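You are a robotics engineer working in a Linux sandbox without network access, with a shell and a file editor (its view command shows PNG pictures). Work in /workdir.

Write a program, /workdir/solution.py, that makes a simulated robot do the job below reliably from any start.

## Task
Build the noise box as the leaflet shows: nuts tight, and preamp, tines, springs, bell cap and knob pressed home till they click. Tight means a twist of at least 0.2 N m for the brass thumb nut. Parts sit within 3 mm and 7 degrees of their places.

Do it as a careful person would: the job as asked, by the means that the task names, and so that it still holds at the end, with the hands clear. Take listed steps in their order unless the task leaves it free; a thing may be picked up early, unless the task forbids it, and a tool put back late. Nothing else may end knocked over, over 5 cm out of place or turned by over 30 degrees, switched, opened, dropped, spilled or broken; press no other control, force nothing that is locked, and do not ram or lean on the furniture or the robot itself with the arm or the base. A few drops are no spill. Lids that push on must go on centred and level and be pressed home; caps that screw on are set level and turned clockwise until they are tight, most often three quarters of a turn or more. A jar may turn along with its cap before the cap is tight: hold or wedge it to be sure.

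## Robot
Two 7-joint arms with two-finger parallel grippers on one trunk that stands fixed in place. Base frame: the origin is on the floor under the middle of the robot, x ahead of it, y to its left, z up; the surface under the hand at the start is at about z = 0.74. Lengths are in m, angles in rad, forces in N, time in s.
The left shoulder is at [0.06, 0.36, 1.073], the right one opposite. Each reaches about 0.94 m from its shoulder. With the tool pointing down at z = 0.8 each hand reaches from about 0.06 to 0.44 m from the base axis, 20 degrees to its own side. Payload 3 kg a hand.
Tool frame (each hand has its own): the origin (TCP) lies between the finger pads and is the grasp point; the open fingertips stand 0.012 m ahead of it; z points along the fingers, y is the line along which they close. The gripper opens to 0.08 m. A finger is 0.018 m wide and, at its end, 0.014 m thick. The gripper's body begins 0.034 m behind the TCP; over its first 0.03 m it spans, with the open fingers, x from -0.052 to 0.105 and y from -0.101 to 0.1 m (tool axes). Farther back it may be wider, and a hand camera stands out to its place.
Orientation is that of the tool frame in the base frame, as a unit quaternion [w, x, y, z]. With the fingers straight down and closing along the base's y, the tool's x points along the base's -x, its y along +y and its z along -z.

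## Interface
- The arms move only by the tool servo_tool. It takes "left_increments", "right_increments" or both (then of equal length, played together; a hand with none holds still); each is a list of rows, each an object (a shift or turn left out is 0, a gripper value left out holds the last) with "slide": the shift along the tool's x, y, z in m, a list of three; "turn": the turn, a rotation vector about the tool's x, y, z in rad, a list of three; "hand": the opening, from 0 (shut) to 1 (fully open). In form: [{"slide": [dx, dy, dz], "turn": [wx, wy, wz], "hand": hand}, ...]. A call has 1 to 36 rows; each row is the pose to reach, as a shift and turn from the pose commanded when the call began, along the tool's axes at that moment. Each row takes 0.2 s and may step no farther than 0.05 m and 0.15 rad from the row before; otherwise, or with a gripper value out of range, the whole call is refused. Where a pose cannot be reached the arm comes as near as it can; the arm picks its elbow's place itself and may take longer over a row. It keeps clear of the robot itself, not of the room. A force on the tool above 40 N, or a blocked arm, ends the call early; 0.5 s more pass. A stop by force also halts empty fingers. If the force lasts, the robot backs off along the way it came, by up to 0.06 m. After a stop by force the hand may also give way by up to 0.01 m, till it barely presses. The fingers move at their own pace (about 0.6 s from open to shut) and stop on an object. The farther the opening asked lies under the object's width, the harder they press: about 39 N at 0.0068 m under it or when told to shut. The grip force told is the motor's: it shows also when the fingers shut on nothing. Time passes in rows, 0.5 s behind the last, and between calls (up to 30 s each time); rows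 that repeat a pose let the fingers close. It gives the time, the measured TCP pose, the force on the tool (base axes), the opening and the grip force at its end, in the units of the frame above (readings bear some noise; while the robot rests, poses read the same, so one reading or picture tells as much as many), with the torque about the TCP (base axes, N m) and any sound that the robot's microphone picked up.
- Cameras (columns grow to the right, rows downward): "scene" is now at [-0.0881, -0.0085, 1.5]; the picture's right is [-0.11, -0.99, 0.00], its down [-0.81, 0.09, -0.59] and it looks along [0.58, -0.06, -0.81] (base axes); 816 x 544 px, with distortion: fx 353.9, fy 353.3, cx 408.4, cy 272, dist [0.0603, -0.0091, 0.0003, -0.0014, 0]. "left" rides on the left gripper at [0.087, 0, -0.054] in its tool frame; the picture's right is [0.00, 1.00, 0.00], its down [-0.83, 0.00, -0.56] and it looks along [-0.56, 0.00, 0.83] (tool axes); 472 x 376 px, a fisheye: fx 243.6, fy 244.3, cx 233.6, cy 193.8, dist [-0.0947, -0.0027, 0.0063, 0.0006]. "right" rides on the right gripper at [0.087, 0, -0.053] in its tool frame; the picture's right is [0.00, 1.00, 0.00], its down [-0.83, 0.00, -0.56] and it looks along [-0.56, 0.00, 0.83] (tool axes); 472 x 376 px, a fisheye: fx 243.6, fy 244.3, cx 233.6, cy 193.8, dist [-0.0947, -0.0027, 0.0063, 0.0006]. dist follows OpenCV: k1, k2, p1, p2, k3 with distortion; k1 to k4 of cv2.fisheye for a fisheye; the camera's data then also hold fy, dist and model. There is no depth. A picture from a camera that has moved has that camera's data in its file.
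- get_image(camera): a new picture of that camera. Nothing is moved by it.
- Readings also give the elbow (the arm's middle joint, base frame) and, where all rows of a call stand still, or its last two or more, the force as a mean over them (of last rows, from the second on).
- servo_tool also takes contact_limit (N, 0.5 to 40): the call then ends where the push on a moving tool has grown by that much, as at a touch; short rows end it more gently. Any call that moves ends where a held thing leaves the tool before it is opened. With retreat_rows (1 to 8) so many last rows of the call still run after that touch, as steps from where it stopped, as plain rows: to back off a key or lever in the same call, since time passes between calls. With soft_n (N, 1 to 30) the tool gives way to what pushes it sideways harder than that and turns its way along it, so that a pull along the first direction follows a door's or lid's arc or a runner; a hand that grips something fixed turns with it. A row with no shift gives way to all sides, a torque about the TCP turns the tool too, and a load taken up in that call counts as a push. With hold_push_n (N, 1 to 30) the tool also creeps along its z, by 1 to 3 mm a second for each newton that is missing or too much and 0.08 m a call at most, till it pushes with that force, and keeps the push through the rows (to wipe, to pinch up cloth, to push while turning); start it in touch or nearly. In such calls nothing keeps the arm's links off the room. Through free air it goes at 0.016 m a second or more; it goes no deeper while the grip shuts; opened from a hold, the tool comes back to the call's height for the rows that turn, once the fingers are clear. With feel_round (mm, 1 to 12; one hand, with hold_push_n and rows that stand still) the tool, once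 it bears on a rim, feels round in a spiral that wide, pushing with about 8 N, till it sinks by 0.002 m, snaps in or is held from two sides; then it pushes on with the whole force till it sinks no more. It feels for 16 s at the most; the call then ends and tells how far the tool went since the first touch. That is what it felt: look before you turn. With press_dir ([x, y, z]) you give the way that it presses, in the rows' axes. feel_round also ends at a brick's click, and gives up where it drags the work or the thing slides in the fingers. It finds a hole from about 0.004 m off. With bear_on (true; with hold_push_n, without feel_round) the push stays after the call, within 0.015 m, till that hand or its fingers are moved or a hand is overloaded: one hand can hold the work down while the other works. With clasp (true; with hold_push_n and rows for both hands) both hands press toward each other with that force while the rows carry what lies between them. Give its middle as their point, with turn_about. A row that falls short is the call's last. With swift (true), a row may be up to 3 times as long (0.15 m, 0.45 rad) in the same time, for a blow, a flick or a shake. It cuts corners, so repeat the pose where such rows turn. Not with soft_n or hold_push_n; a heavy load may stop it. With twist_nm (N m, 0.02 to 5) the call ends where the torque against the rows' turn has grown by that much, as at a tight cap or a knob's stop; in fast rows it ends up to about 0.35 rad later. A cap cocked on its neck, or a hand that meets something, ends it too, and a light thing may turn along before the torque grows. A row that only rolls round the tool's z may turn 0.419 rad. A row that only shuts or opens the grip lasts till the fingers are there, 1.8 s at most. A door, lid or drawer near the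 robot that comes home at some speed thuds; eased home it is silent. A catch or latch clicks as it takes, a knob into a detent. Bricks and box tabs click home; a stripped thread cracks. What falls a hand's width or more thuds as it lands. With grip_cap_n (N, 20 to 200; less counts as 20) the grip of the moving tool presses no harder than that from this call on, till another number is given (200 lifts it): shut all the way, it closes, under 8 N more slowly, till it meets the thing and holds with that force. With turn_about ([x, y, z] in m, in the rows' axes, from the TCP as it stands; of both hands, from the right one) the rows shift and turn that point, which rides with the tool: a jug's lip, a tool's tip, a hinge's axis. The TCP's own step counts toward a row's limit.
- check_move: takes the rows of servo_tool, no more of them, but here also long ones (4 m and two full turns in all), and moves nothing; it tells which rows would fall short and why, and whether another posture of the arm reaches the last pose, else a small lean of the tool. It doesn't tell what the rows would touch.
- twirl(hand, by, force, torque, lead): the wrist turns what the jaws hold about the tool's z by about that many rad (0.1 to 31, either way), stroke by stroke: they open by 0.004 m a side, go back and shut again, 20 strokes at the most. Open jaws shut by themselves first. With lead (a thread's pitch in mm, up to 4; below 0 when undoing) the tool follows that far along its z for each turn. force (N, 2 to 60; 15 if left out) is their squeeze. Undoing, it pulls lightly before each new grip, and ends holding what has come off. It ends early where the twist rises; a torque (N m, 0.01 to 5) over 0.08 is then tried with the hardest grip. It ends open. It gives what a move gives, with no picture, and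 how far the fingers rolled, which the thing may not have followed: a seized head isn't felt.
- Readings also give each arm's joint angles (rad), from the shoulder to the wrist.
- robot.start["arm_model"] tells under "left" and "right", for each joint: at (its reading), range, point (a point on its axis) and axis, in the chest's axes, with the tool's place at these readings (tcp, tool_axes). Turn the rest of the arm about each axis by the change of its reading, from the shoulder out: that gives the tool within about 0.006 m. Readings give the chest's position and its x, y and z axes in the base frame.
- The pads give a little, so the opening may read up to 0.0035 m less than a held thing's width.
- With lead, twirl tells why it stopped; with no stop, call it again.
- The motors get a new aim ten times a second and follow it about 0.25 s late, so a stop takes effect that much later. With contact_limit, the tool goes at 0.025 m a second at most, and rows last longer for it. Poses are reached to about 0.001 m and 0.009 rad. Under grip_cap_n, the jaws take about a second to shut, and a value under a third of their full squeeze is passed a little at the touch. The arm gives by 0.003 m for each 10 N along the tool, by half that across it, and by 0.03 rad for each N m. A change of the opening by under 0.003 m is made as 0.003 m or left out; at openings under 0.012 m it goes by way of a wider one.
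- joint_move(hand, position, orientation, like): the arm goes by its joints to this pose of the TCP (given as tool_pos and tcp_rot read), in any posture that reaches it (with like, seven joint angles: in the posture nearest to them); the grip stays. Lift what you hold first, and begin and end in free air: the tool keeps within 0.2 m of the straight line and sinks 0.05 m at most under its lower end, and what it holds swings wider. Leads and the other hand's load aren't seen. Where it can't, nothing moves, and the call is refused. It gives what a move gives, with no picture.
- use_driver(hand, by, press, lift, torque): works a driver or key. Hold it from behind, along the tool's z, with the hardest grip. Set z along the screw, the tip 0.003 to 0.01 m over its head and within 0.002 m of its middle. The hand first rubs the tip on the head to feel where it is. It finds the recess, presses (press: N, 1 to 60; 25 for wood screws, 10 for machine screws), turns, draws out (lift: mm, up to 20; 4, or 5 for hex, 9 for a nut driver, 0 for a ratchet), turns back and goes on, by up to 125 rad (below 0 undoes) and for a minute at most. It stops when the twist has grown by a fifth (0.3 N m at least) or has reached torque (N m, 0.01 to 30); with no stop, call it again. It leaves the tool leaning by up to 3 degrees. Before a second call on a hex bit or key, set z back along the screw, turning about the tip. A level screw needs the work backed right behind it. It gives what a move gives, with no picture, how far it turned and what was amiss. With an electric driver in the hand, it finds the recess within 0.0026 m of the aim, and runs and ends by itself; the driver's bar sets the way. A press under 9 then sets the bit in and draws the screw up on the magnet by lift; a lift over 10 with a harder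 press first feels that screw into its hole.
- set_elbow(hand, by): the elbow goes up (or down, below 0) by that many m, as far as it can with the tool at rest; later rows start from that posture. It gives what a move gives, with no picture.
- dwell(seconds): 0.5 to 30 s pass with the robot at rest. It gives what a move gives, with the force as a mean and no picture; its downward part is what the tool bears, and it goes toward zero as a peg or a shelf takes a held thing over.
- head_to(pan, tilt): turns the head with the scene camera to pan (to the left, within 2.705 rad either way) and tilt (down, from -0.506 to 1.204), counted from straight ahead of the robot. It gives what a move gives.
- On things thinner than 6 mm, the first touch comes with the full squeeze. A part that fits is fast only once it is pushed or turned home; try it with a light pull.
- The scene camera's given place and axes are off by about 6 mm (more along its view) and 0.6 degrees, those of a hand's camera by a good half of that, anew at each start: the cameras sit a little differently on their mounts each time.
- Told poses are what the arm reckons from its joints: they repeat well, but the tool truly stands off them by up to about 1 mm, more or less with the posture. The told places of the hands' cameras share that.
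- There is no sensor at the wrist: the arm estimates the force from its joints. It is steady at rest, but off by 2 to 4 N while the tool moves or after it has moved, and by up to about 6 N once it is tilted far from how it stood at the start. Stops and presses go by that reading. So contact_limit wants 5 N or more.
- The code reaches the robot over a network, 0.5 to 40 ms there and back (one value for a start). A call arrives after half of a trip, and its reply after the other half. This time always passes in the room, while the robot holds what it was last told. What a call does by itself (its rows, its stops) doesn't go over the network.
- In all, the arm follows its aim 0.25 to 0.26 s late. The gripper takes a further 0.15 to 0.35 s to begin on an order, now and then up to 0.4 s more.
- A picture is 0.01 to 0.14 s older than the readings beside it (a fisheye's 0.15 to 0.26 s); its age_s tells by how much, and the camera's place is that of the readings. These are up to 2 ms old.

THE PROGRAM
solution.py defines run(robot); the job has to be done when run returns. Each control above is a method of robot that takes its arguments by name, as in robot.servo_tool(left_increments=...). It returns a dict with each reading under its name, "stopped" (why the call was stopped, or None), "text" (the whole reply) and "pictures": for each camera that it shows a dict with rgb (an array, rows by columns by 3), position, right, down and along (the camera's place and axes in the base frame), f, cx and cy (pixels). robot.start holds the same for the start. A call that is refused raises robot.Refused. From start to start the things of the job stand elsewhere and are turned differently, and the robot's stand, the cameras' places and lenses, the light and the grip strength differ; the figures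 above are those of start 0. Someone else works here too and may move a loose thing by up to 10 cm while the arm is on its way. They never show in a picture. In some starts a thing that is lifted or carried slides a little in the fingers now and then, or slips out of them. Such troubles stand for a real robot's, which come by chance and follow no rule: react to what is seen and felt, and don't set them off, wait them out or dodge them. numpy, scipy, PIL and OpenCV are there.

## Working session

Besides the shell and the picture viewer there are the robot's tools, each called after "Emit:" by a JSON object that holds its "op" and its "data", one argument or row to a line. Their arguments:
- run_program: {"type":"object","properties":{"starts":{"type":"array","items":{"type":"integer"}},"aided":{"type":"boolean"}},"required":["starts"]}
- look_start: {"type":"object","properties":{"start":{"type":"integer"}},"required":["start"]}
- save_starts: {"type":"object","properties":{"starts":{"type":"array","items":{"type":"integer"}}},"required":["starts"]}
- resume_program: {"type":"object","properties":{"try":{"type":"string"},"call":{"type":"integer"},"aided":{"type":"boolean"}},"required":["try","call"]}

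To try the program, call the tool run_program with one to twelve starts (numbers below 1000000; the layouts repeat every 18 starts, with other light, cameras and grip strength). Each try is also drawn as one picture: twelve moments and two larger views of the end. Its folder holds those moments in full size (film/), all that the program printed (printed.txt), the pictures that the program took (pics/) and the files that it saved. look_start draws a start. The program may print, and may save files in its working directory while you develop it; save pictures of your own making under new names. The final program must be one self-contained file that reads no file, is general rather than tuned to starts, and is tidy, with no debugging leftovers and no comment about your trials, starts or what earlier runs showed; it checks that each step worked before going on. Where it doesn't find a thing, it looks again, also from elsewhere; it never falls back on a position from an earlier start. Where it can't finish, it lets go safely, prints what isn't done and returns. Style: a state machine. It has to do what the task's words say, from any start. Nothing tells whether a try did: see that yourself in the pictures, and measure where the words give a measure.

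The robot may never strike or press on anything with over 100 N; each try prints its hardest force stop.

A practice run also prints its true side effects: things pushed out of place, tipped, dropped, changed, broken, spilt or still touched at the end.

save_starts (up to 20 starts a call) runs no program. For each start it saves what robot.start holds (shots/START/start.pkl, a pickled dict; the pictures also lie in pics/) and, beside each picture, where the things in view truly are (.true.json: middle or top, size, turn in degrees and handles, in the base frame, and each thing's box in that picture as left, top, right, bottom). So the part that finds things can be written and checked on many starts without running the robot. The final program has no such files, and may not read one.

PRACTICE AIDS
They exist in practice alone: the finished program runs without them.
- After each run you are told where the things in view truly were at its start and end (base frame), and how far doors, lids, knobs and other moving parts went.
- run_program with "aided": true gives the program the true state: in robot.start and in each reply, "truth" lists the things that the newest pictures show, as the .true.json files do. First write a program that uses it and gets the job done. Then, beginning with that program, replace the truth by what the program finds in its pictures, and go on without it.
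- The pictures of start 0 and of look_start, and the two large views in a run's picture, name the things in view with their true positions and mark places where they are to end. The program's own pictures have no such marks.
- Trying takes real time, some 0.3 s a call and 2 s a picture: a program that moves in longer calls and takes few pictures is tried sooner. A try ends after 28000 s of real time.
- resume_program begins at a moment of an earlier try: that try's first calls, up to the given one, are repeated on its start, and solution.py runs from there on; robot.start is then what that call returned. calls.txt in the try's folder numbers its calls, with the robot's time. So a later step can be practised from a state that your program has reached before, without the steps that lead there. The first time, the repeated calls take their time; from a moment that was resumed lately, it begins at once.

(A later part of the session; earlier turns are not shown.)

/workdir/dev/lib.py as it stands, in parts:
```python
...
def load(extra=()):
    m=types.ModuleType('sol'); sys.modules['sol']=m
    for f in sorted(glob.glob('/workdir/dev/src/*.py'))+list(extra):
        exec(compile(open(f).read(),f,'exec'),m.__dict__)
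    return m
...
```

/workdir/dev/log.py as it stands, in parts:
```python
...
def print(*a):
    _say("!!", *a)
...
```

View /workdir/tmp/a.png

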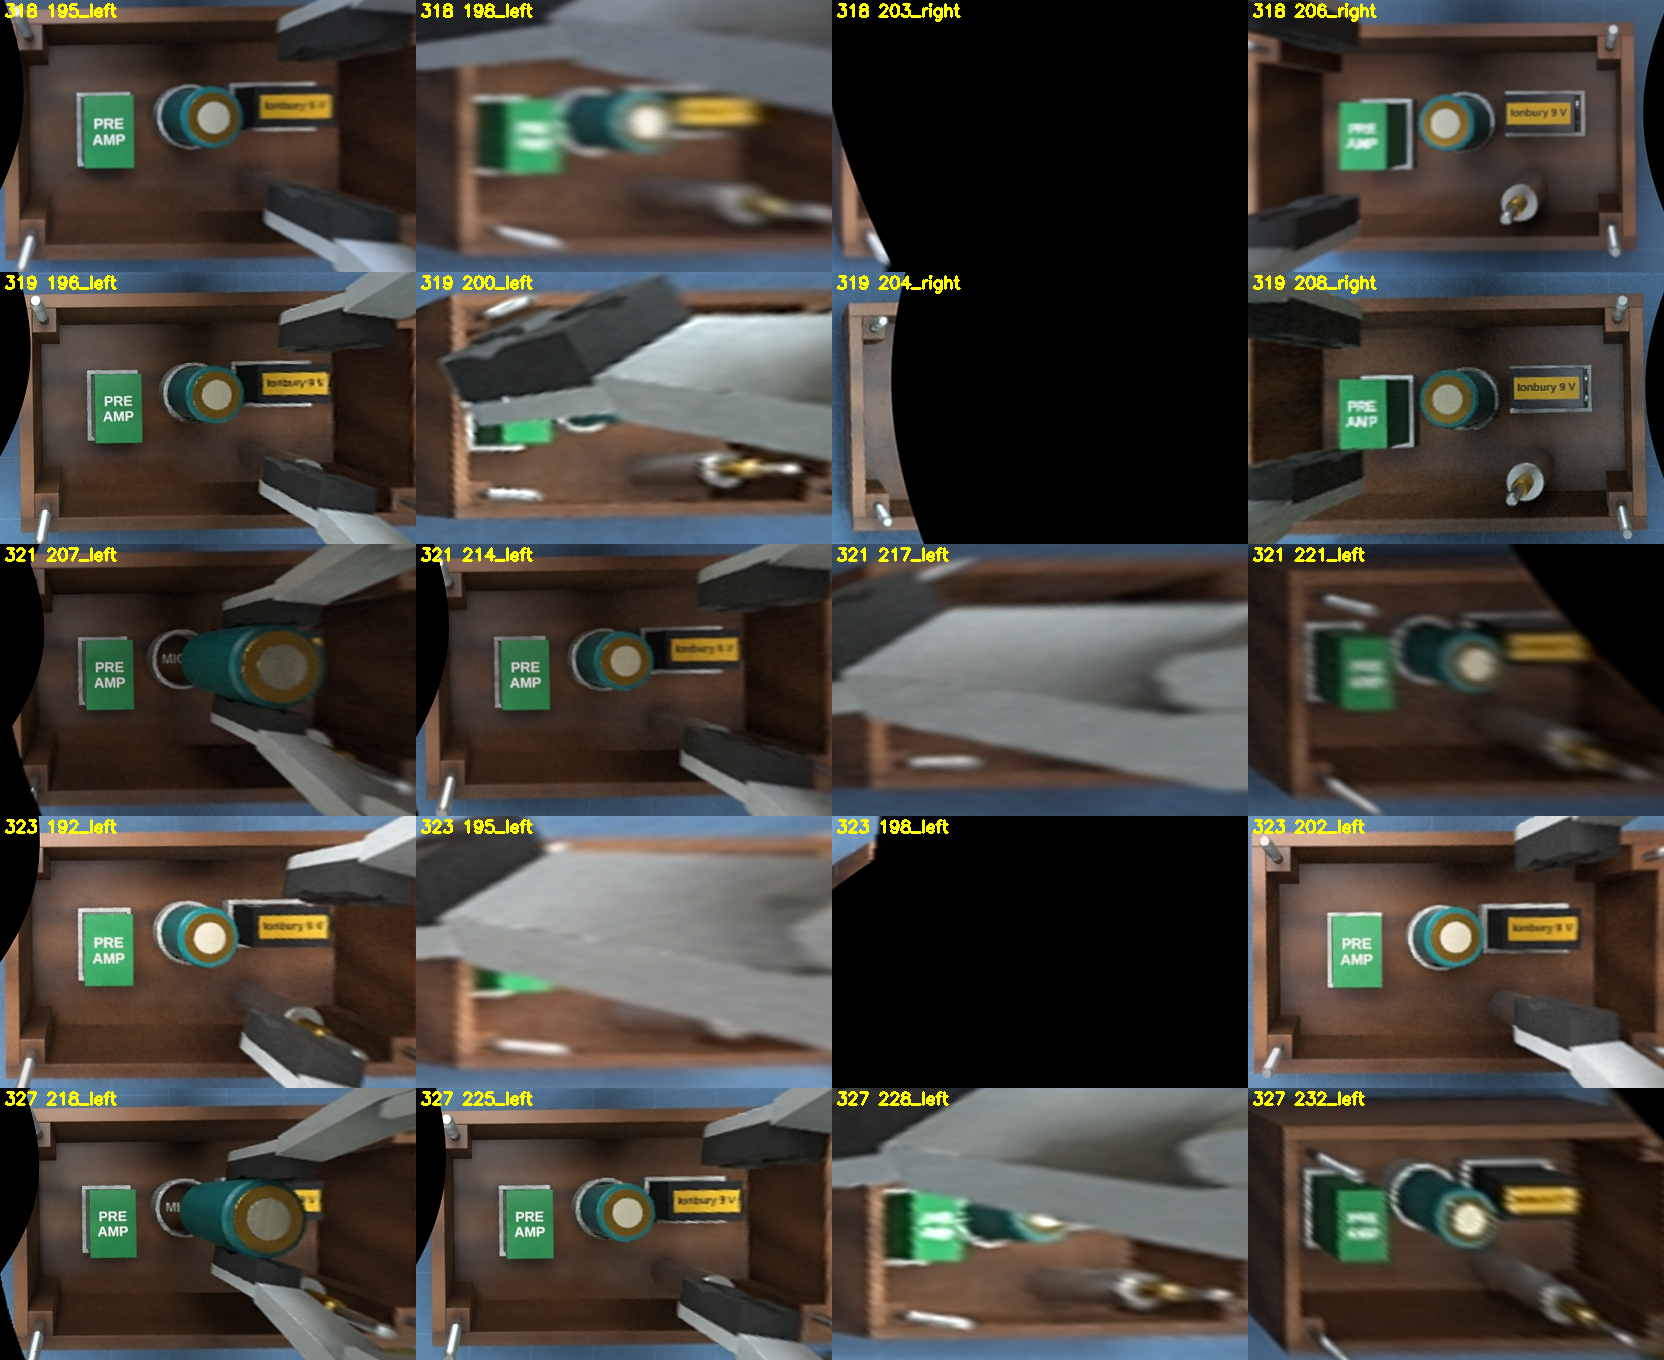

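```bash
cd /workdir && cat dev/t_316.py | head -40; cat runs/028_start327/printed.txt; python - <<'EOF'
import json,glob,os
import numpy as np
for s in (327,):
    T={int(l.split()[0]):float(l.split()[1]) for l in open(f'/workdir/runs/028_start{s}/calls.txt')}
    F=sorted(glob.glob(f'/workdir/runs/028_start{s}/pics/*.json'),key=lambda f:int(os.path.basename(f).split('_')[0]))
    for f in F:
        n=int(os.path.basename(f).split('_')[0]); 
        if n<880: continue
        d=json.load(open(f)); print(n,T.get(n),os.path.basename(f)[-10:-5],np.round(d['position'],3),np.round(d['along'],2))
EOF
```

```text
from lib import *
CAM=pose(np.array([[0,1,0],[-.829,0,-.559],[-.559,0,.829]]).T,[.087,0,-.053])
def tool(n,run='027_start316',side='right'):
    d=json.load(open(f'/workdir/runs/{run}/pics/{n:03d}_{side}.json')); return pose(nearest_rotation(np.array([d['right'],d['down'],d['along']]).T),d['position'])@inverse(CAM)
tops={'red':(.641,-.075,.855+.0575),'orange':(.642,-.101,.850+.0525),'yellow':(.642,-.127,.845+.0475),'green':(.642,-.153,.840+.0425),'blue':(.642,-.179,.835+.0375),'spring':(.68,-.188,.827+.0293),'spring2':(.68,-.14,.827+.0293)}
if __name__=='__main__':
  for n in (853,880,883,888,896,903,911,918,923,930,937):
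    T=tool(n); print(n,(place(T)*1e3).round(1),'lean %.1f'%(180-tilt(T)/DEG),{k:(apply(inverse(T),np.array([p]))[0]*1e3).round(0).tolist() for k,p in tops.items() if k!='spring2'})
battery, pick: stopped in row 3 (left hand): the held thing left the tool; the commanded pose is now the measured one
battery, recover: it slipped out of the fingers
microphone puck, locate: it found no way there; nothing moved
thumb nut, locate: it found no way there; nothing moved
thumb nut, tighten: the fingers missed the nut
The noise box is built.
880 1364.7 right [ 0.561 -0.389  0.913] [ 0.56 -0.   -0.83]
889 1376.1 right [ 0.562 -0.301  0.946] [ 0.18  0.53 -0.83]
892 1381.4 right [ 0.563 -0.303  0.946] [ 0.18  0.53 -0.83]
905 1395.8 right [ 0.655 -0.258  0.9  ] [ 0.48  0.28 -0.83]
909 1400.7 right [ 0.785 -0.307  0.935] [-0.29  0.49 -0.83]
915 1409.2 right [ 0.66  -0.242  0.876] [ 0.38  0.15 -0.91]
928 1424.4 right [ 0.462 -0.438  0.909] [ 0.28  0.48 -0.83]
931 1428.5 right [ 0.463 -0.287  0.909] [ 0.28 -0.49 -0.83]
935 1434.9 right [ 0.559 -0.452  0.839] [-0.41  0.7  -0.59]
944 1444.1 right [ 0.447 -0.127  0.879] [ 0.8   0.13 -0.58]
947 1450.1 right [ 0.447 -0.125  0.879] [ 0.8   0.13 -0.59]
955 1463.0 right [ 0.448 -0.126  0.897] [ 0.8   0.13 -0.59]
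959 1469.9 right [ 0.409 -0.469  0.903] [ 0.56  0.   -0.83]
962 1471.7 right [ 0.493 -0.597  0.866] [-0.    0.81 -0.59]
966 1477.7 right [ 0.518 -0.564  0.838] [-0.21  0.78 -0.59]
974 1490.7 right [ 0.445 -0.228  0.863] [ 0.77  0.25 -0.58]
977 1496.9 right [ 0.447 -0.231  0.862] [ 0.77  0.25 -0.58]
982 1506.6 right [ 0.446 -0.231  0.845] [ 0.77  0.25 -0.58]
995 1524.3 right [ 0.609 -0.451  0.902] [ 0.49  0.28 -0.83]
998 1529.9 right [ 0.753 -0.45   0.902] [-0.49  0.28 -0.83]
1002 1533.5 right [ 0.757 -0.413  0.886] [-0.41  0.02 -0.91]
1016 1556.2 right [ 0.505 -0.498  0.92 ] [ 0.24  0.14 -0.96]
1019 1561.8 right [ 0.599 -0.591  0.864] [-0.41  0.7  -0.58]
1023 1564.3 right [ 0.503 -0.549  0.886] [ 0.16  0.37 -0.91]
1034 1578.4 right [ 0.504 -0.498  0.919] [ 0.24  0.14 -0.96]
1037 1583.1 right [ 0.598 -0.591  0.864] [-0.41  0.7  -0.59]
1040 1589.2 right [ 0.424 -0.417  0.864] [ 0.7  -0.4  -0.59]
1043 1596.4 right [ 0.576 -0.408  0.9  ] [-0.28 -0.49 -0.82]
1046 1600.3 right [ 0.47  -0.59   0.864] [ 0.4   0.7  -0.59]
1049 1606.5 right [ 0.661 -0.48   0.864] [-0.81 -0.   -0.58]
1053 1613.2 right [ 0.503 -0.549  0.886] [ 0.16  0.38 -0.91]
1065 1627.6 right [ 0.517 -0.51   0.92 ] [ 0.14  0.24 -0.96]
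1068 1629.9 right [ 0.424 -0.417  0.864] [ 0.7  -0.41 -0.58]
1071 1634.6 right [ 0.644 -0.543  0.864] [-0.7   0.4  -0.58]
1074 1640.7 right [ 0.471 -0.59   0.864] [ 0.41  0.7  -0.59]
1077 1647.9 right [ 0.575 -0.408  0.901] [-0.28 -0.49 -0.83]
1080 1651.8 right [ 0.535 -0.353  0.864] [-0.   -0.81 -0.58]
1086 1663.0 right [ 0.459 -0.471  0.886] [ 0.4  -0.05 -0.91]
1097 1677.6 right [ 0.505 -0.468  0.92 ] [ 0.24  0.14 -0.96]
1100 1681.5 right [ 0.598 -0.561  0.864] [-0.41  0.7  -0.58]
1103 1686.2 right [ 0.424 -0.387  0.865] [ 0.7  -0.4  -0.59]
1107 1690.2 right [ 0.662 -0.45   0.865] [-0.81 -0.   -0.58]
1110 1696.5 right [ 0.47  -0.561  0.864] [ 0.41  0.7  -0.58]
1114 1701.0 right [ 0.534 -0.323  0.865] [ 0.   -0.81 -0.59]
1121 1709.8 right [ 0.458 -0.446  0.886] [ 0.41 -0.02 -0.91]
1132 1727.8 right [ 0.504 -0.468  0.92 ] [ 0.24  0.14 -0.96]
1135 1731.5 right [ 0.598 -0.562  0.864] [-0.41  0.7  -0.58]
1138 1736.2 right [ 0.423 -0.387  0.864] [ 0.7  -0.4  -0.58]
1142 1742.4 right [ 0.661 -0.451  0.864] [-0.81  0.   -0.58]
1145 1749.5 right [ 0.47  -0.561  0.864] [ 0.4   0.7  -0.59]
1149 1753.5 right [ 0.534 -0.323  0.864] [-0.   -0.81 -0.59]
1155 1766.4 right [ 0.458 -0.445  0.886] [ 0.41 -0.02 -0.91]
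1166 1779.9 right [ 0.504 -0.439  0.919] [ 0.24  0.14 -0.96]
1169 1783.7 right [ 0.598 -0.532  0.864] [-0.41  0.7  -0.58]
1172 1788.4 right [ 0.662 -0.421  0.864] [-0.81 -0.   -0.58]
1178 1800.5 right [ 0.424 -0.358  0.864] [ 0.7  -0.4  -0.59]
1181 1804.4 right [ 0.534 -0.294  0.864] [ 0.01 -0.81 -0.59]
1186 1812.7 right [ 0.47  -0.532  0.863] [ 0.4   0.7  -0.58]
1190 1819.3 right [ 0.47  -0.462  0.886] [ 0.34  0.22 -0.91]
1201 1833.6 right [ 0.505 -0.468  0.919] [ 0.24  0.14 -0.96]
1204 1835.9 right [ 0.599 -0.561  0.863] [-0.41  0.7  -0.58]
1207 1840.6 right [ 0.424 -0.387  0.864] [ 0.7  -0.4  -0.59]
1211 1850.0 right [ 0.662 -0.45   0.863] [-0.81 -0.   -0.58]
1214 1854.0 right [ 0.471 -0.561  0.863] [ 0.4   0.7  -0.59]
1218 1861.2 right [ 0.534 -0.323  0.863] [ 0.   -0.81 -0.58]
1224 1871.9 right [ 0.458 -0.446  0.886] [ 0.41 -0.02 -0.91]
1235 1886.2 right [ 0.504 -0.468  0.919] [ 0.25  0.14 -0.96]
1239 1892.3 right [ 0.598 -0.561  0.864] [-0.41  0.7  -0.59]
1242 1898.5 right [ 0.424 -0.387  0.864] [ 0.7  -0.4  -0.59]
1246 1903.1 right [ 0.661 -0.451  0.863] [-0.81  0.   -0.58]
1249 1910.3 right [ 0.471 -0.562  0.863] [ 0.4   0.7  -0.59]
1253 1913.7 right [ 0.534 -0.323  0.864] [ 0.   -0.81 -0.59]
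1259 1924.2 right [ 0.458 -0.446  0.886] [ 0.41 -0.02 -0.91]
1270 1938.8 right [ 0.505 -0.468  0.919] [ 0.24  0.14 -0.96]
1273 1945.3 right [ 0.598 -0.561  0.864] [-0.41  0.7  -0.58]
1276 1948.3 right [ 0.424 -0.387  0.864] [ 0.7  -0.41 -0.59]
1280 1955.5 right [ 0.662 -0.451  0.864] [-0.81  0.   -0.59]
1283 1958.1 right [ 0.471 -0.561  0.864] [ 0.4   0.7  -0.59]
1287 1965.8 right [ 0.535 -0.323  0.864] [-0.   -0.81 -0.58]
1293 1971.5 right [ 0.459 -0.446  0.886] [ 0.4  -0.02 -0.91]
1305 1991.5 right [ 0.505 -0.498  0.919] [ 0.24  0.14 -0.96]
1308 1997.7 right [ 0.598 -0.59   0.863] [-0.41  0.7  -0.58]
1311 2001.7 right [ 0.424 -0.416  0.864] [ 0.7  -0.41 -0.59]
1314 2006.0 right [ 0.575 -0.408  0.9  ] [-0.28 -0.49 -0.83]
1317 2010.0 right [ 0.47  -0.59   0.863] [ 0.41  0.7  -0.59]
1320 2016.7 right [ 0.662 -0.48   0.864] [-0.81 -0.   -0.58]
1324 2019.6 right [ 0.503 -0.549  0.886] [ 0.16  0.38 -0.91]
1335 2037.2 right [ 0.517 -0.51   0.92 ] [ 0.14  0.24 -0.96]
1338 2043.3 right [ 0.424 -0.417  0.864] [ 0.7  -0.4  -0.59]
1341 2047.5 right [ 0.645 -0.544  0.864] [-0.7   0.4  -0.58]
1344 2051.5 right [ 0.471 -0.591  0.864] [ 0.4   0.71 -0.58]
1347 2055.5 right [ 0.576 -0.408  0.901] [-0.28 -0.49 -0.83]
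1350 2062.7 right [ 0.535 -0.352  0.864] [-0.   -0.81 -0.58]
1356 2071.2 right [ 0.458 -0.471  0.886] [ 0.41 -0.05 -0.91]
1367 2086.0 right [ 0.505 -0.467  0.92 ] [ 0.24  0.14 -0.96]
1371 2090.8 right [ 0.598 -0.561  0.864] [-0.41  0.7  -0.59]
1374 2096.9 right [ 0.424 -0.387  0.864] [ 0.7  -0.4  -0.59]
1378 2104.1 right [ 0.662 -0.45   0.864] [-0.81 -0.   -0.58]
1381 2108.0 right [ 0.471 -0.562  0.863] [ 0.4   0.7  -0.59]
1385 2115.2 right [ 0.534 -0.323  0.864] [ 0.   -0.81 -0.58]
1391 2123.7 right [ 0.458 -0.446  0.886] [ 0.41 -0.02 -0.91]
1402 2136.7 right [ 0.505 -0.468  0.919] [ 0.24  0.14 -0.96]
1405 2141.1 right [ 0.597 -0.561  0.864] [-0.41  0.7  -0.58]
1408 2145.1 right [ 0.424 -0.387  0.864] [ 0.7  -0.4  -0.59]
1412 None right [ 0.662 -0.451  0.864] [-0.81  0.   -0.58]
1415 None right [ 0.471 -0.561  0.864] [ 0.4   0.7  -0.59]
1419 None right [ 0.534 -0.323  0.864] [-0.   -0.81 -0.58]
1425 None right [ 0.457 -0.446  0.886] [ 0.41 -0.02 -0.91]
1436 None right [ 0.504 -0.468  0.918] [ 0.24  0.14 -0.96]
1440 None right [ 0.598 -0.562  0.863] [-0.41  0.7  -0.58]
1443 None right [ 0.424 -0.387  0.863] [ 0.7  -0.41 -0.58]
1447 None right [ 0.662 -0.451  0.863] [-0.81 -0.   -0.58]
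1450 None right [ 0.471 -0.561  0.864] [ 0.4   0.7  -0.59]
1454 None right [ 0.534 -0.324  0.863] [-0.   -0.81 -0.58]
1460 None right [ 0.458 -0.446  0.885] [ 0.41 -0.02 -0.91]
1469 None right [ 0.612 -0.151  0.933] [-0.34  0.22 -0.91]
```

```bash
cd /workdir && cat dev/src/70_plan.py; cat dev/lib.py; ls runs/028_start327/pics | tail -4; tail -3 runs/028_start327/calls.txt; ls runs/028_start324/pics | sort -n | tail -2; tail -2 runs/028_start324/calls.txt
```

```text
# ------------------------------------------------------------------------------------- planning

HOVER, FINGER_GAP, ROUND_THE_NUT = 0.05, 0.011, 0.035


@dataclass
class Grips:
    """Ways to hold a part that differ only by a shift: tool poses in its frame, and their costs."""

    kind: Kind
    tools: np.ndarray
    costs: np.ndarray
    width: float

    def set_down_costs(self):
        return np.array([set_down_pitch(self.kind, held)[1] for held in inverse(self.tools)])


@dataclass
class Grasp:
    """How an arm is to take a part; relay if it has to be set down and taken again."""

    cost: float
    arm: Arm
    tool: np.ndarray
    q: np.ndarray
    width: float
    relay: bool


@functools.cache
def grips_of(kind):
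    families = []
    for hold in kind.holds:
        height, aside = grid(span(hold.low - 8, hold.high + 8, 2), [0, -3.5, 3.5, -6.5, 6.5, -9, 9, -10.4, -11.3])
        line = MM * np.outer(np.arange(hold.low + 0.5, hold.high), Z)
        hand = PALM + finger_solids((hold.width + 5) * MM, (hold.width + 5) * MM)
        near = kind.shape.hull[np.abs(kind.shape.hull[:, 0]) < 0.07]
        for frame, pitch in itertools.product(hold.frames, hold.pitches):
            tools = shift(MM * np.stack([aside, 0 * aside, height], 1)) @ tool_down(0.0, pitch * DEG)
            x, _, z = np.moveaxis(apply(inverse(tools), line), -1, 0) / MM
            on_pad = (np.abs(x) < 8) & (z > -7) & (z < 11.5)
            length = on_pad.sum(1)
            costs = (hold.cost + 0.07 * (min(len(line), 16) - length).clip(0) + 0.02 * np.abs(aside)
                     + 0.03 * np.abs((x * on_pad).sum(1)) / length.clip(1) + 0.003 * np.abs(z.mean(1) - 3))
            tools, costs = frame @ tools[length >= 5], costs[length >= 5]
            points = apply(inverse(tools), near)
            clear = np.max([solid.depth(points).max(1) for solid in hand], 0) < -2 * MM
            if clear.any():
                families.append(Grips(kind, tools[clear], costs[clear], hold.width * MM))
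    return families


def spun(kind, T, step=15):
    """Poses that are as good as the given one."""
    return T @ turn(Z, np.arange(0, 360, step) * DEG) if kind.round else T[None]


def lean_cost(tools):
    return 0.35 * ((math.pi - tilt(tools)) / (30 * DEG)) ** 2


def set_down_pitch(kind, held):
    """The pitch of the tool at which a held part is best let go on flat ground, and its cost."""
    pitches = np.arange(-55, 56, 2.5) * DEG
    tools = tool_down(0.0, pitches)
    floor = apply(tools @ held, kind.shape.tips)[..., 2].min(1)
    fingers = apply(tools, MM * np.array([[-9, 0, 12], [9, 0, 12]]))[..., 2].min(1)
    clear = np.minimum(fingers - 2.5 * MM, (tools[:, 2, :3] @ PALM_POINTS.T).min(1) - 5 * MM) > floor
    lean = tilt(tools @ held) / DEG
    stands, lies = lean <= kind.tipping, np.abs(lean - 92) < 20
    costs = np.select([stands, lies], [lean / 50, 6 + np.abs(lean - 90) / 10], 10 + lean / 50)
    costs = np.where(clear, costs + 0.5 * lean_cost(tools), np.inf)
    return pitches[costs.argmin()], costs.min()


def plan_grasp(part, seat, arms, world):
    """The best way to take a part; where it is hemmed in, askew, for the fingers to turn it as they shut."""
    terrain = world.terrain(without=part)
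    for skews in ([0], [-9, 9], [-18, 18]):
        starts = shift(part.centre) @ turn(Z, np.array(skews) * DEG) @ shift(-part.centre) @ part.pose
        grasps = [best_grasp(part.kind, start, None if any(skews) else seat, arms, terrain) for start in starts]
        if any(grasps):
            return min(filter(None, grasps), key=lambda grasp: grasp.cost)
    return None


def best_grasp(kind, start, seat, arms, terrain):
    """The best way to take a part so that it can go to its seat, if any, or be set down on the way."""
    if kind.round:
        x, y, _ = (Z if tilt(start) > 3 * DEG else terrain.mat[:3, 0]) @ start[:3, :3]
        start = start @ turn(Z, math.atan2(y, x))
    detour, options = 2.2 if tilt(start) > 30 * DEG and kind.tipping > 0 else 7.0, []
    for grips, step in itertools.product(grips_of(kind), (15, 3) if kind.round else (360,)):
        starts = spun(kind, start, step)
        starts = starts[tilt(starts @ grips.tools[0]) > 120 * DEG]
        if len(starts):
            bound = grips.costs.min() + lean_cost(starts @ grips.tools[0]).min() + 1.2 * (step == 3)
            direct = np.inf if seat is None else lean_cost(seat @ grips.tools[0])
            options.append((bound + direct + 3 * (direct > 0.4), grips, starts, False))
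            options.append((bound + detour, grips, starts, True))
    best = Grasp(21.0, None, None, None, 0.0, False)
    for bound, grips, starts, relay in sorted(options, key=lambda option: option[0]):
        if bound > best.cost - 0.25:
            break
        spare = best.cost - bound + grips.costs.min() - grips.costs
        if relay:
            afters = [grips.set_down_costs + detour] * len(arms)
            spare = spare - grips.set_down_costs
        takes = reach_costs(starts, grips, spare, arms, terrain)
        if not relay:
            spare = np.where(np.min([costs.min(1) for costs, _ in takes], 0) < np.inf, spare, 0)
            afters = [costs.min(1) + 3 * (lean_cost(seat @ grips.tools) > 0.4)
                      for costs, _ in reach_costs(spun(kind, seat, 20), grips, spare, arms, terrain)]
        for arm, (costs, q), after in zip(arms, takes, afters):
            costs = costs + (grips.costs + after)[:, None]
            grip, spin = np.unravel_index(costs.argmin(), costs.shape)
            if costs.min() < best.cost:
                best = Grasp(costs.min(), arm, starts[spin] @ grips.tools[grip], q[spin], grips.width, relay)
    return best if best.arm else None


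def reach_costs(poses, grips, spare, arms, terrain):
    """For each arm, the cost of the grips with some to spare at every pose, and a posture for each pose."""
    tools, costs = poses @ grips.tools[:, None], np.full((len(spare), len(poses)), np.inf)
    wanted = tools[spare > 0].reshape(-1, 4, 4)
    costs[spare > 0] = (terrain.crowding(wanted, grips.width, grips.width + FINGER_GAP)
                        + lean_cost(wanted)).reshape(-1, len(poses))
    free = np.flatnonzero(costs.min(0) < np.inf)
    results = []
    for arm in arms:
        q, strain = np.zeros((len(poses), 7)), np.full(len(poses), np.inf)
        if len(free):
            q[free], strain[free] = arm.postures(tools[costs[:, free].argmin(0), free], terrain, HOVER)
        results.append((costs + strain, q))
    return results


def plan_set_down(kind, held, width, arm, world):
    """A tool pose and posture that put a held part on an open patch of the mat."""
    terrain = world.terrain()
    x, y = grid(span(-0.34, 0.34, 0.03), span(-0.11, 0.11, 0.03))
    spots = apply(world.mat, np.stack([x, y, 0 * x], 1))
    costs = 0.7 * gap(spots, place(arm.tool)) + sum(
        penalty * (terrain.above(spots, margin) < -MM) for margin, penalty in ((24, 9), (40, 1), (56, 0.5), (80, 0.3)))
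    spots, costs = spots[np.argsort(costs)[:40]], np.sort(costs)[:40]
    tools = tool_down(np.arange(12) * 30 * DEG, set_down_pitch(kind, held)[0])
    tips = apply(tools @ held, kind.shape.tips)
    foot = tips.mean(1) * [1, 1, 0] + np.outer(tips[..., 2].min(1), Z)
    tools = (shift(spots[:, None] - foot) @ tools).reshape(-1, 4, 4)
    costs = np.repeat(costs, 12) + terrain.crowding(tools, width, width + FINGER_GAP)
    costs += 9 * (terrain.above(apply(tools @ held, kind.shape.tips), 10).min(1) < -MM)
    if tilt(tools[0] @ held) > 60 * DEG:
        costs += righting_costs(tools @ held @ shift(kind.shape.centre), width, (arm, arm.other), terrain)
    return arm.best_posture(tools, costs + DICE.random(len(costs)) / 10, terrain, HOVER)


def righting_costs(frames, width, arms, terrain):
    """How hard it will be to take a part that lies at each frame aslant, so as to stand it up."""
    tools = shift(place(frames) + 10 * MM * Z) @ tool_down(heading(frames @ turn(Y, -90 * DEG)), 50 * DEG)
    strain = np.min([arm.postures(tools, terrain, HOVER)[1] for arm in arms], 0)
    return np.minimum(terrain.crowding(tools, width, width + FINGER_GAP) + strain, 6)


def plan_sweep(nut, arms, world):
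    """An arm, its tool pose and posture over a nut, and how far it can turn the nut in one stroke."""
    terrain, options = world.terrain(without=nut), []
    for arm, height in itertools.product(arms, (16, 20)):
        tools = shift([*nut.pose[:2, 3], world.host.pose[2, 3] + height * MM]) @ tool_down(np.arange(12) * 30 * DEG)
        cost, tool, q = arm.best_posture(tools, np.zeros(12), terrain, HOVER)
        sense = arm.kinematics.roll_sense
        wrist = np.arange(arm.kinematics.low[6] + 0.2, arm.kinematics.high[6] - 0.2, 0.1)[::sense]
        turned = tool @ turn(Z, sense * (wrist - q[6]))
        postures = np.hstack([np.tile(q[:6], (len(wrist), 1)), wrist[:, None]])
        clear = terrain.crowding(turned, 0.025, ROUND_THE_NUT) < np.inf
        clear &= arm.room(postures, terrain, arm.other.parking) > 0
        for is_clear, run in itertools.groupby(range(len(wrist)), clear.__getitem__):
            run = list(run)[1:-1]
            if is_clear and len(run) > 4 and cost < np.inf:
                sweep = min(abs(wrist[run[-1]] - wrist[run[0]]), 4.9)
                options.append((cost + 2 / sweep + 0.1 * height, arm, turned[run[0]], postures[run[0]], sweep))
    if not options:
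        raise Trouble("no room to turn the nut")
    return min(options, key=lambda option: option[0])[1:]


def viewpoints(target, radius, terrain, earlier):
    """Tool poses for a close look at a point from a side that earlier views lack, with costs."""
    yaw, pitch, distance = grid(np.arange(12) * 30 * DEG, np.array([-20, 0, 18, 34]) * DEG, [0.16, 0.2, 0.26])
    sight = np.array([-0.5, 0, 0.866])
    tools = shift(target) @ tool_down(yaw, pitch) @ shift(-EYE - np.outer(distance + 0.6 * radius, sight))
    eyes = place(tools @ shift(EYE))
    costs = 4 * distance + 0.4 * np.abs(pitch - 5 * DEG) + 2.0 * ~terrain.in_sight(eyes, target, radius + 6 * MM)
    for view in earlier:
        apart = np.arccos(np.clip(unit(eyes - target) @ unit(place(view.pose) - target), -1, 1))
        costs += 1.5 * np.maximum(1 - apart / (50 * DEG), 0)
    return tools, costs


def aslant(tool, distance, shoulder):
    """A tool pose, and others that lean toward the shoulder but aim at the same point, with costs."""
    toward = unit((shoulder - place(tool)) * [1, 1, 0])
    lean, rise = grid(np.arange(0, 36, 7) * DEG, [0, 0.02, 0.04])
    places = place(tool) + np.outer((distance + rise) * np.tan(lean), toward) + np.outer(rise, Z)
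    return shift(places) @ turn(np.cross(Z, toward), lean) @ shift(-place(tool)) @ tool, 3 * lean + 8 * rise


def overhead(point):
    """Tool poses with the camera at a point and looking nearly straight down, with costs."""
    yaw, pitch, rise = grid(np.array([0, -20, 20, -45, 45, -90, 90, 180]) * DEG, np.array([15, 25, 34]) * DEG,
                            [0, 0.04, 0.08])
    tools = shift(point + np.outer(rise, Z)) @ tool_down(yaw, pitch) @ shift(-EYE)
    costs = 0.2 * np.abs(np.sin(yaw / 2)) + np.abs(pitch - 25 * DEG) + 8 * rise
    return tools, costs
# loads the program's sources as a module for offline work
import sys,types,glob,pickle,os
def load(extra=()):
    m=types.ModuleType('sol'); sys.modules['sol']=m
    for f in sorted(glob.glob('/workdir/dev/src/*.py'))+list(extra):
        exec(compile(open(f).read(),f,'exec'),m.__dict__)
    return m
sol=load(); globals().update({k:v for k,v in sol.__dict__.items() if not k.startswith('__')})
np.set_printoptions(precision=3,suppress=True,linewidth=170)
def logs(run): return pickle.load(open(f'/workdir/runs/{run}/log.pkl','rb'))
def start(n): return pickle.load(open(f'/workdir/shots/{n%18}/start.pkl','rb'))
def save(name,rgb): cv2.imwrite('/workdir/tmp/'+name,np.ascontiguousarray(np.clip(rgb,0,255).astype(np.uint8)[...,::-1]))
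def tile(ims,c,name):
    ims=list(ims); h=max(i.shape[0] for i in ims); w=max(i.shape[1] for i in ims)
    ims=[np.pad(i,((0,h-i.shape[0]),(0,w-i.shape[1]),(0,0))) for i in ims]
    while len(ims)%c: ims.append(ims[0]*0)
    save(name,np.vstack([np.hstack(ims[k:k+c]) for k in range(0,len(ims),c)]))
def big(im,f): return cv2.resize(np.ascontiguousarray(im),None,fx=f,fy=f,interpolation=cv2.INTER_CUBIC)
RUNS={s:f'013_start{s}' for s in range(108,117)}; RUNS.update({s:f'014_start{s}' for s in [*range(117,126),131]})
def overlay(view,bodies,f=2,others=(),box=None):
    im=big(np.clip(view.image,0,255).astype(np.uint8),f).copy()
    for b in bodies:
        p,a,s=edge_samples(b,view,others)
        if len(p):
            for u,v in (view.project(apply(b.pose,p))+0.5)*f-0.5: cv2.circle(im,(int(round(u*16)),int(round(v*16))),14,(255,0,255),-1,cv2.LINE_AA,4)
    if box is not None:
        c,r=box; u,v=(view.project(c[None])[0]*f).astype(int); im=np.pad(im,((r,r),(r,r),(0,0))); u=np.clip(u,0,im.shape[1]-2*r); v=np.clip(v,0,im.shape[0]-2*r); im=im[v:v+2*r,u:u+2*r]
    return im[::-1,::-1]
def views_of(L,mounts,tag=None,side=None):
    return [View(l['picture'],mounts[l['side']],l['tool'],l['opening']) for l in L if l['side']!='scene' and (tag is None or l['tag'] in tag) and (side is None or l['side']==side)]
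def mounts_of(s):
    cal=pickle.load(open('/workdir/tmp/cal.pkl','rb')); M={k:Mount() for k in ('left','right')}
    for k in M: T=cal[s][0][k]; M[k].offset=np.r_[T[:3,3],rotation_vector(T[:3,:3])] if T.ndim==2 else T
    return M,cal[s][1][1]
def truth_of(L):
    d={}
    for l in L:
        for t in l.get('truth') or []: d[(t['name'],tuple(t['centre']))]=t
    return list(d.values())
def closeups(L,M):
    # (truth entry, views) for each close-up pair
    T=sorted(L[-1]['truth'] if L[-1]['tag']=='start' else truth_of(L),key=lambda t:t['centre'][1]); out=[]; i=0
    C=[l for l in L if l['tag'] not in ('survey','calib','leaflet','parked','start')]
    while i+1<len(C):
        a,b=C[i],C[i+1]
        if a['tag']==b['tag'] and abs(gap(place(a['tool']),place(b['tool']))-0.13)<0.015 and np.abs(a['tool'][:3,:3]-b['tool'][:3,:3]).max()<0.03:
            V=views_of([a,b],M); ray=V[0].told[:3,2]; mid=(place(V[0].told)+place(V[1].told))/2
            t=min((t for t in T if t['name']==a['tag']),key=lambda t:-unit(np.array(t['centre'])-mid)@ray); out.append((t,V)); i+=2
        else: i+=1
    return out
KINDS={'teal microphone puck':'puck','block battery':'battery','soundboard':'board','copper bell':'bell','green preamp block':'preamp','brass thumb nut':'nut','coil spring':'spring','red tine':'red','yellow tine':'yellow','orange tine':'orange','green tine':'green'}
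KIND={k.name:k for k in LOOSE}
def world_of(s):
    d=pickle.load(open(f'/workdir/tmp/world{s}.pkl','rb')); W=World(d['mat']); W.bench=Terrain.bench(d['mat'],True); W.case=Body(CASE.shape,d['case'],CASE); W.leaflet=Body(LEAFLET,d['leaflet'])
    W.clutter=d['clutter']; W.loose=[Body(KIND[n].shape,T,KIND[n]) for n,T in d['loose']]; M={k:Mount() for k in ('left','right')}
    for k in M: M[k].offset=d['mounts'][k]
    return W,M
import json
class Try:
    def __init__(s,name):
        s.dir=glob.glob(f'/workdir/runs/*{name}')[-1] if not os.path.isdir(f'/workdir/runs/{name}') else f'/workdir/runs/{name}'
        s.dir=sorted(glob.glob(f'/workdir/runs/*{name}'))[-1]; d=pickle.load(open(s.dir+'/snap.pkl','rb')); s.snaps={x['n']:x for x in d['snaps']}; s.clutter=d['clutter'] or []; s.start=d['start']
        s.M={k:Mount() for k in ('left','right')}; last=d['snaps'][-1]['world']
        F=sorted((f for f in glob.glob(s.dir+'/pics/*.png') if not f.endswith('scene.png') and '/000_' not in f),key=lambda f:int(os.path.basename(f).split('_')[0])); s.files={}; i=0
        for n,x in s.snaps.items():
            j=next((j for j in range(i,min(i+6,len(F))) if gap(json.load(open(F[j][:-3]+'json'))['position'],place(x['tool']@shift(EYE)))<0.007),None)
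            if j is not None: s.files[n]=F[j]; i=j+1
        for k in s.M: s.M[k].offset=last['mounts'][k]; s.M[k].gain=last['gains'][k]
    def view(s,n):
        x=s.snaps[n]; f=s.files[n]
        p=json.load(open(f[:-3]+'json')); p['rgb']=cv2.imread(f)[...,::-1]; s.M[x['side']].gain=x['world']['gains'][x['side']]; v=View(p,s.M[x['side']],x['tool'],x['opening']); v.n=n; return v
    def world(s,n):
        d=s.snaps[n]['world']; W=World(d['mat']); W.bench=Terrain.bench(d['mat'],d['leaflet'] is not None); W.clutter=list(s.clutter) if d['leaflet'] is not None else []
        if d['case'] is not None: W.case=Body(CASE.shape,d['case'],CASE)
        if d['leaflet'] is not None: W.leaflet=Body(LEAFLET,d['leaflet'])
        W.loose=[Body(KIND[k].shape,T,KIND[k]) for k,T in d['loose']]; W.fitted=[Body(KIND[k].shape,T,KIND[k]) for k,T in d['fitted']]; return W
    def held(s,n):
        x=s.snaps[n]; k=JOBS[x['job']].kind
        return None if x['held'] is None else Body(k.shape,x['tool']@x['held'],k)
    def draw(s,n,f=1.3,box=None):
        W=s.world(n); h=s.held(n); B=W.bodies+[h]*(h is not None); im=np.ascontiguousarray(overlay(s.view(n),B,f,B,box)); cv2.putText(im,str(n),(3,14),0,.5,(255,255,0)); return im
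SRC={0:108,1:'019_start253',2:'019_start254',3:'019_start255',4:112,5:'019_start257',6:114,7:'019_start259',8:'018_start242',9:'018_start243',10:'018_start244',11:'019_start263',12:'019_start264',13:'019_start265',14:'017_start230',15:123,16:124,17:125}
def survey_of(s):
    if isinstance(s,int):
        W,M=world_of(s); return W,views_of(logs(RUNS[s]),M,('survey',)),M
    t=Try(s); first=min(n for n,x in t.snaps.items() if x['state']!='SURVEY'); V=[t.view(n) for n,x in t.snaps.items() if x['state']=='SURVEY' and n in t.files]
    return t.world(first),[v for v in V if place(v.pose)[2]>0.749+0.265],t.M
def onmat(W,p): return (apply(inverse(W.mat),np.array(p)[None])[0]*1e3).round().astype(int).tolist()
995_right.json
995_right.png
998_right.json
998_right.png
1407 2144.1 s servo_tool
1408 2145.1 s servo_tool
1409 2147.3 s joint_move
901_left.json
901_left.png
852 1378.8 s servo_tool
853 1382.0 s joint_move
```

```bash
cd /workdir && python - <<'EOF'
import cv2,numpy as np,glob
ims=[]
for n in (977,982,995,998,1002,1016,1019,1023,1034,1037,1053,1065,1086,1097,1121,1460,1469):
    f=glob.glob(f'runs/028_start327/pics/{n}_right.png')[0]; im=cv2.imread(f)[30:330,60:420].copy(); cv2.putText(im,str(n),(4,16),0,.55,(0,255,255),2); ims.append(im)
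while len(ims)%5: ims.append(ims[0]*0)
cv2.imwrite('tmp/a.png',np.vstack([np.hstack(ims[i:i+5]) for i in range(0,len(ims),5)]))
EOF
```

```text
(no output)
```

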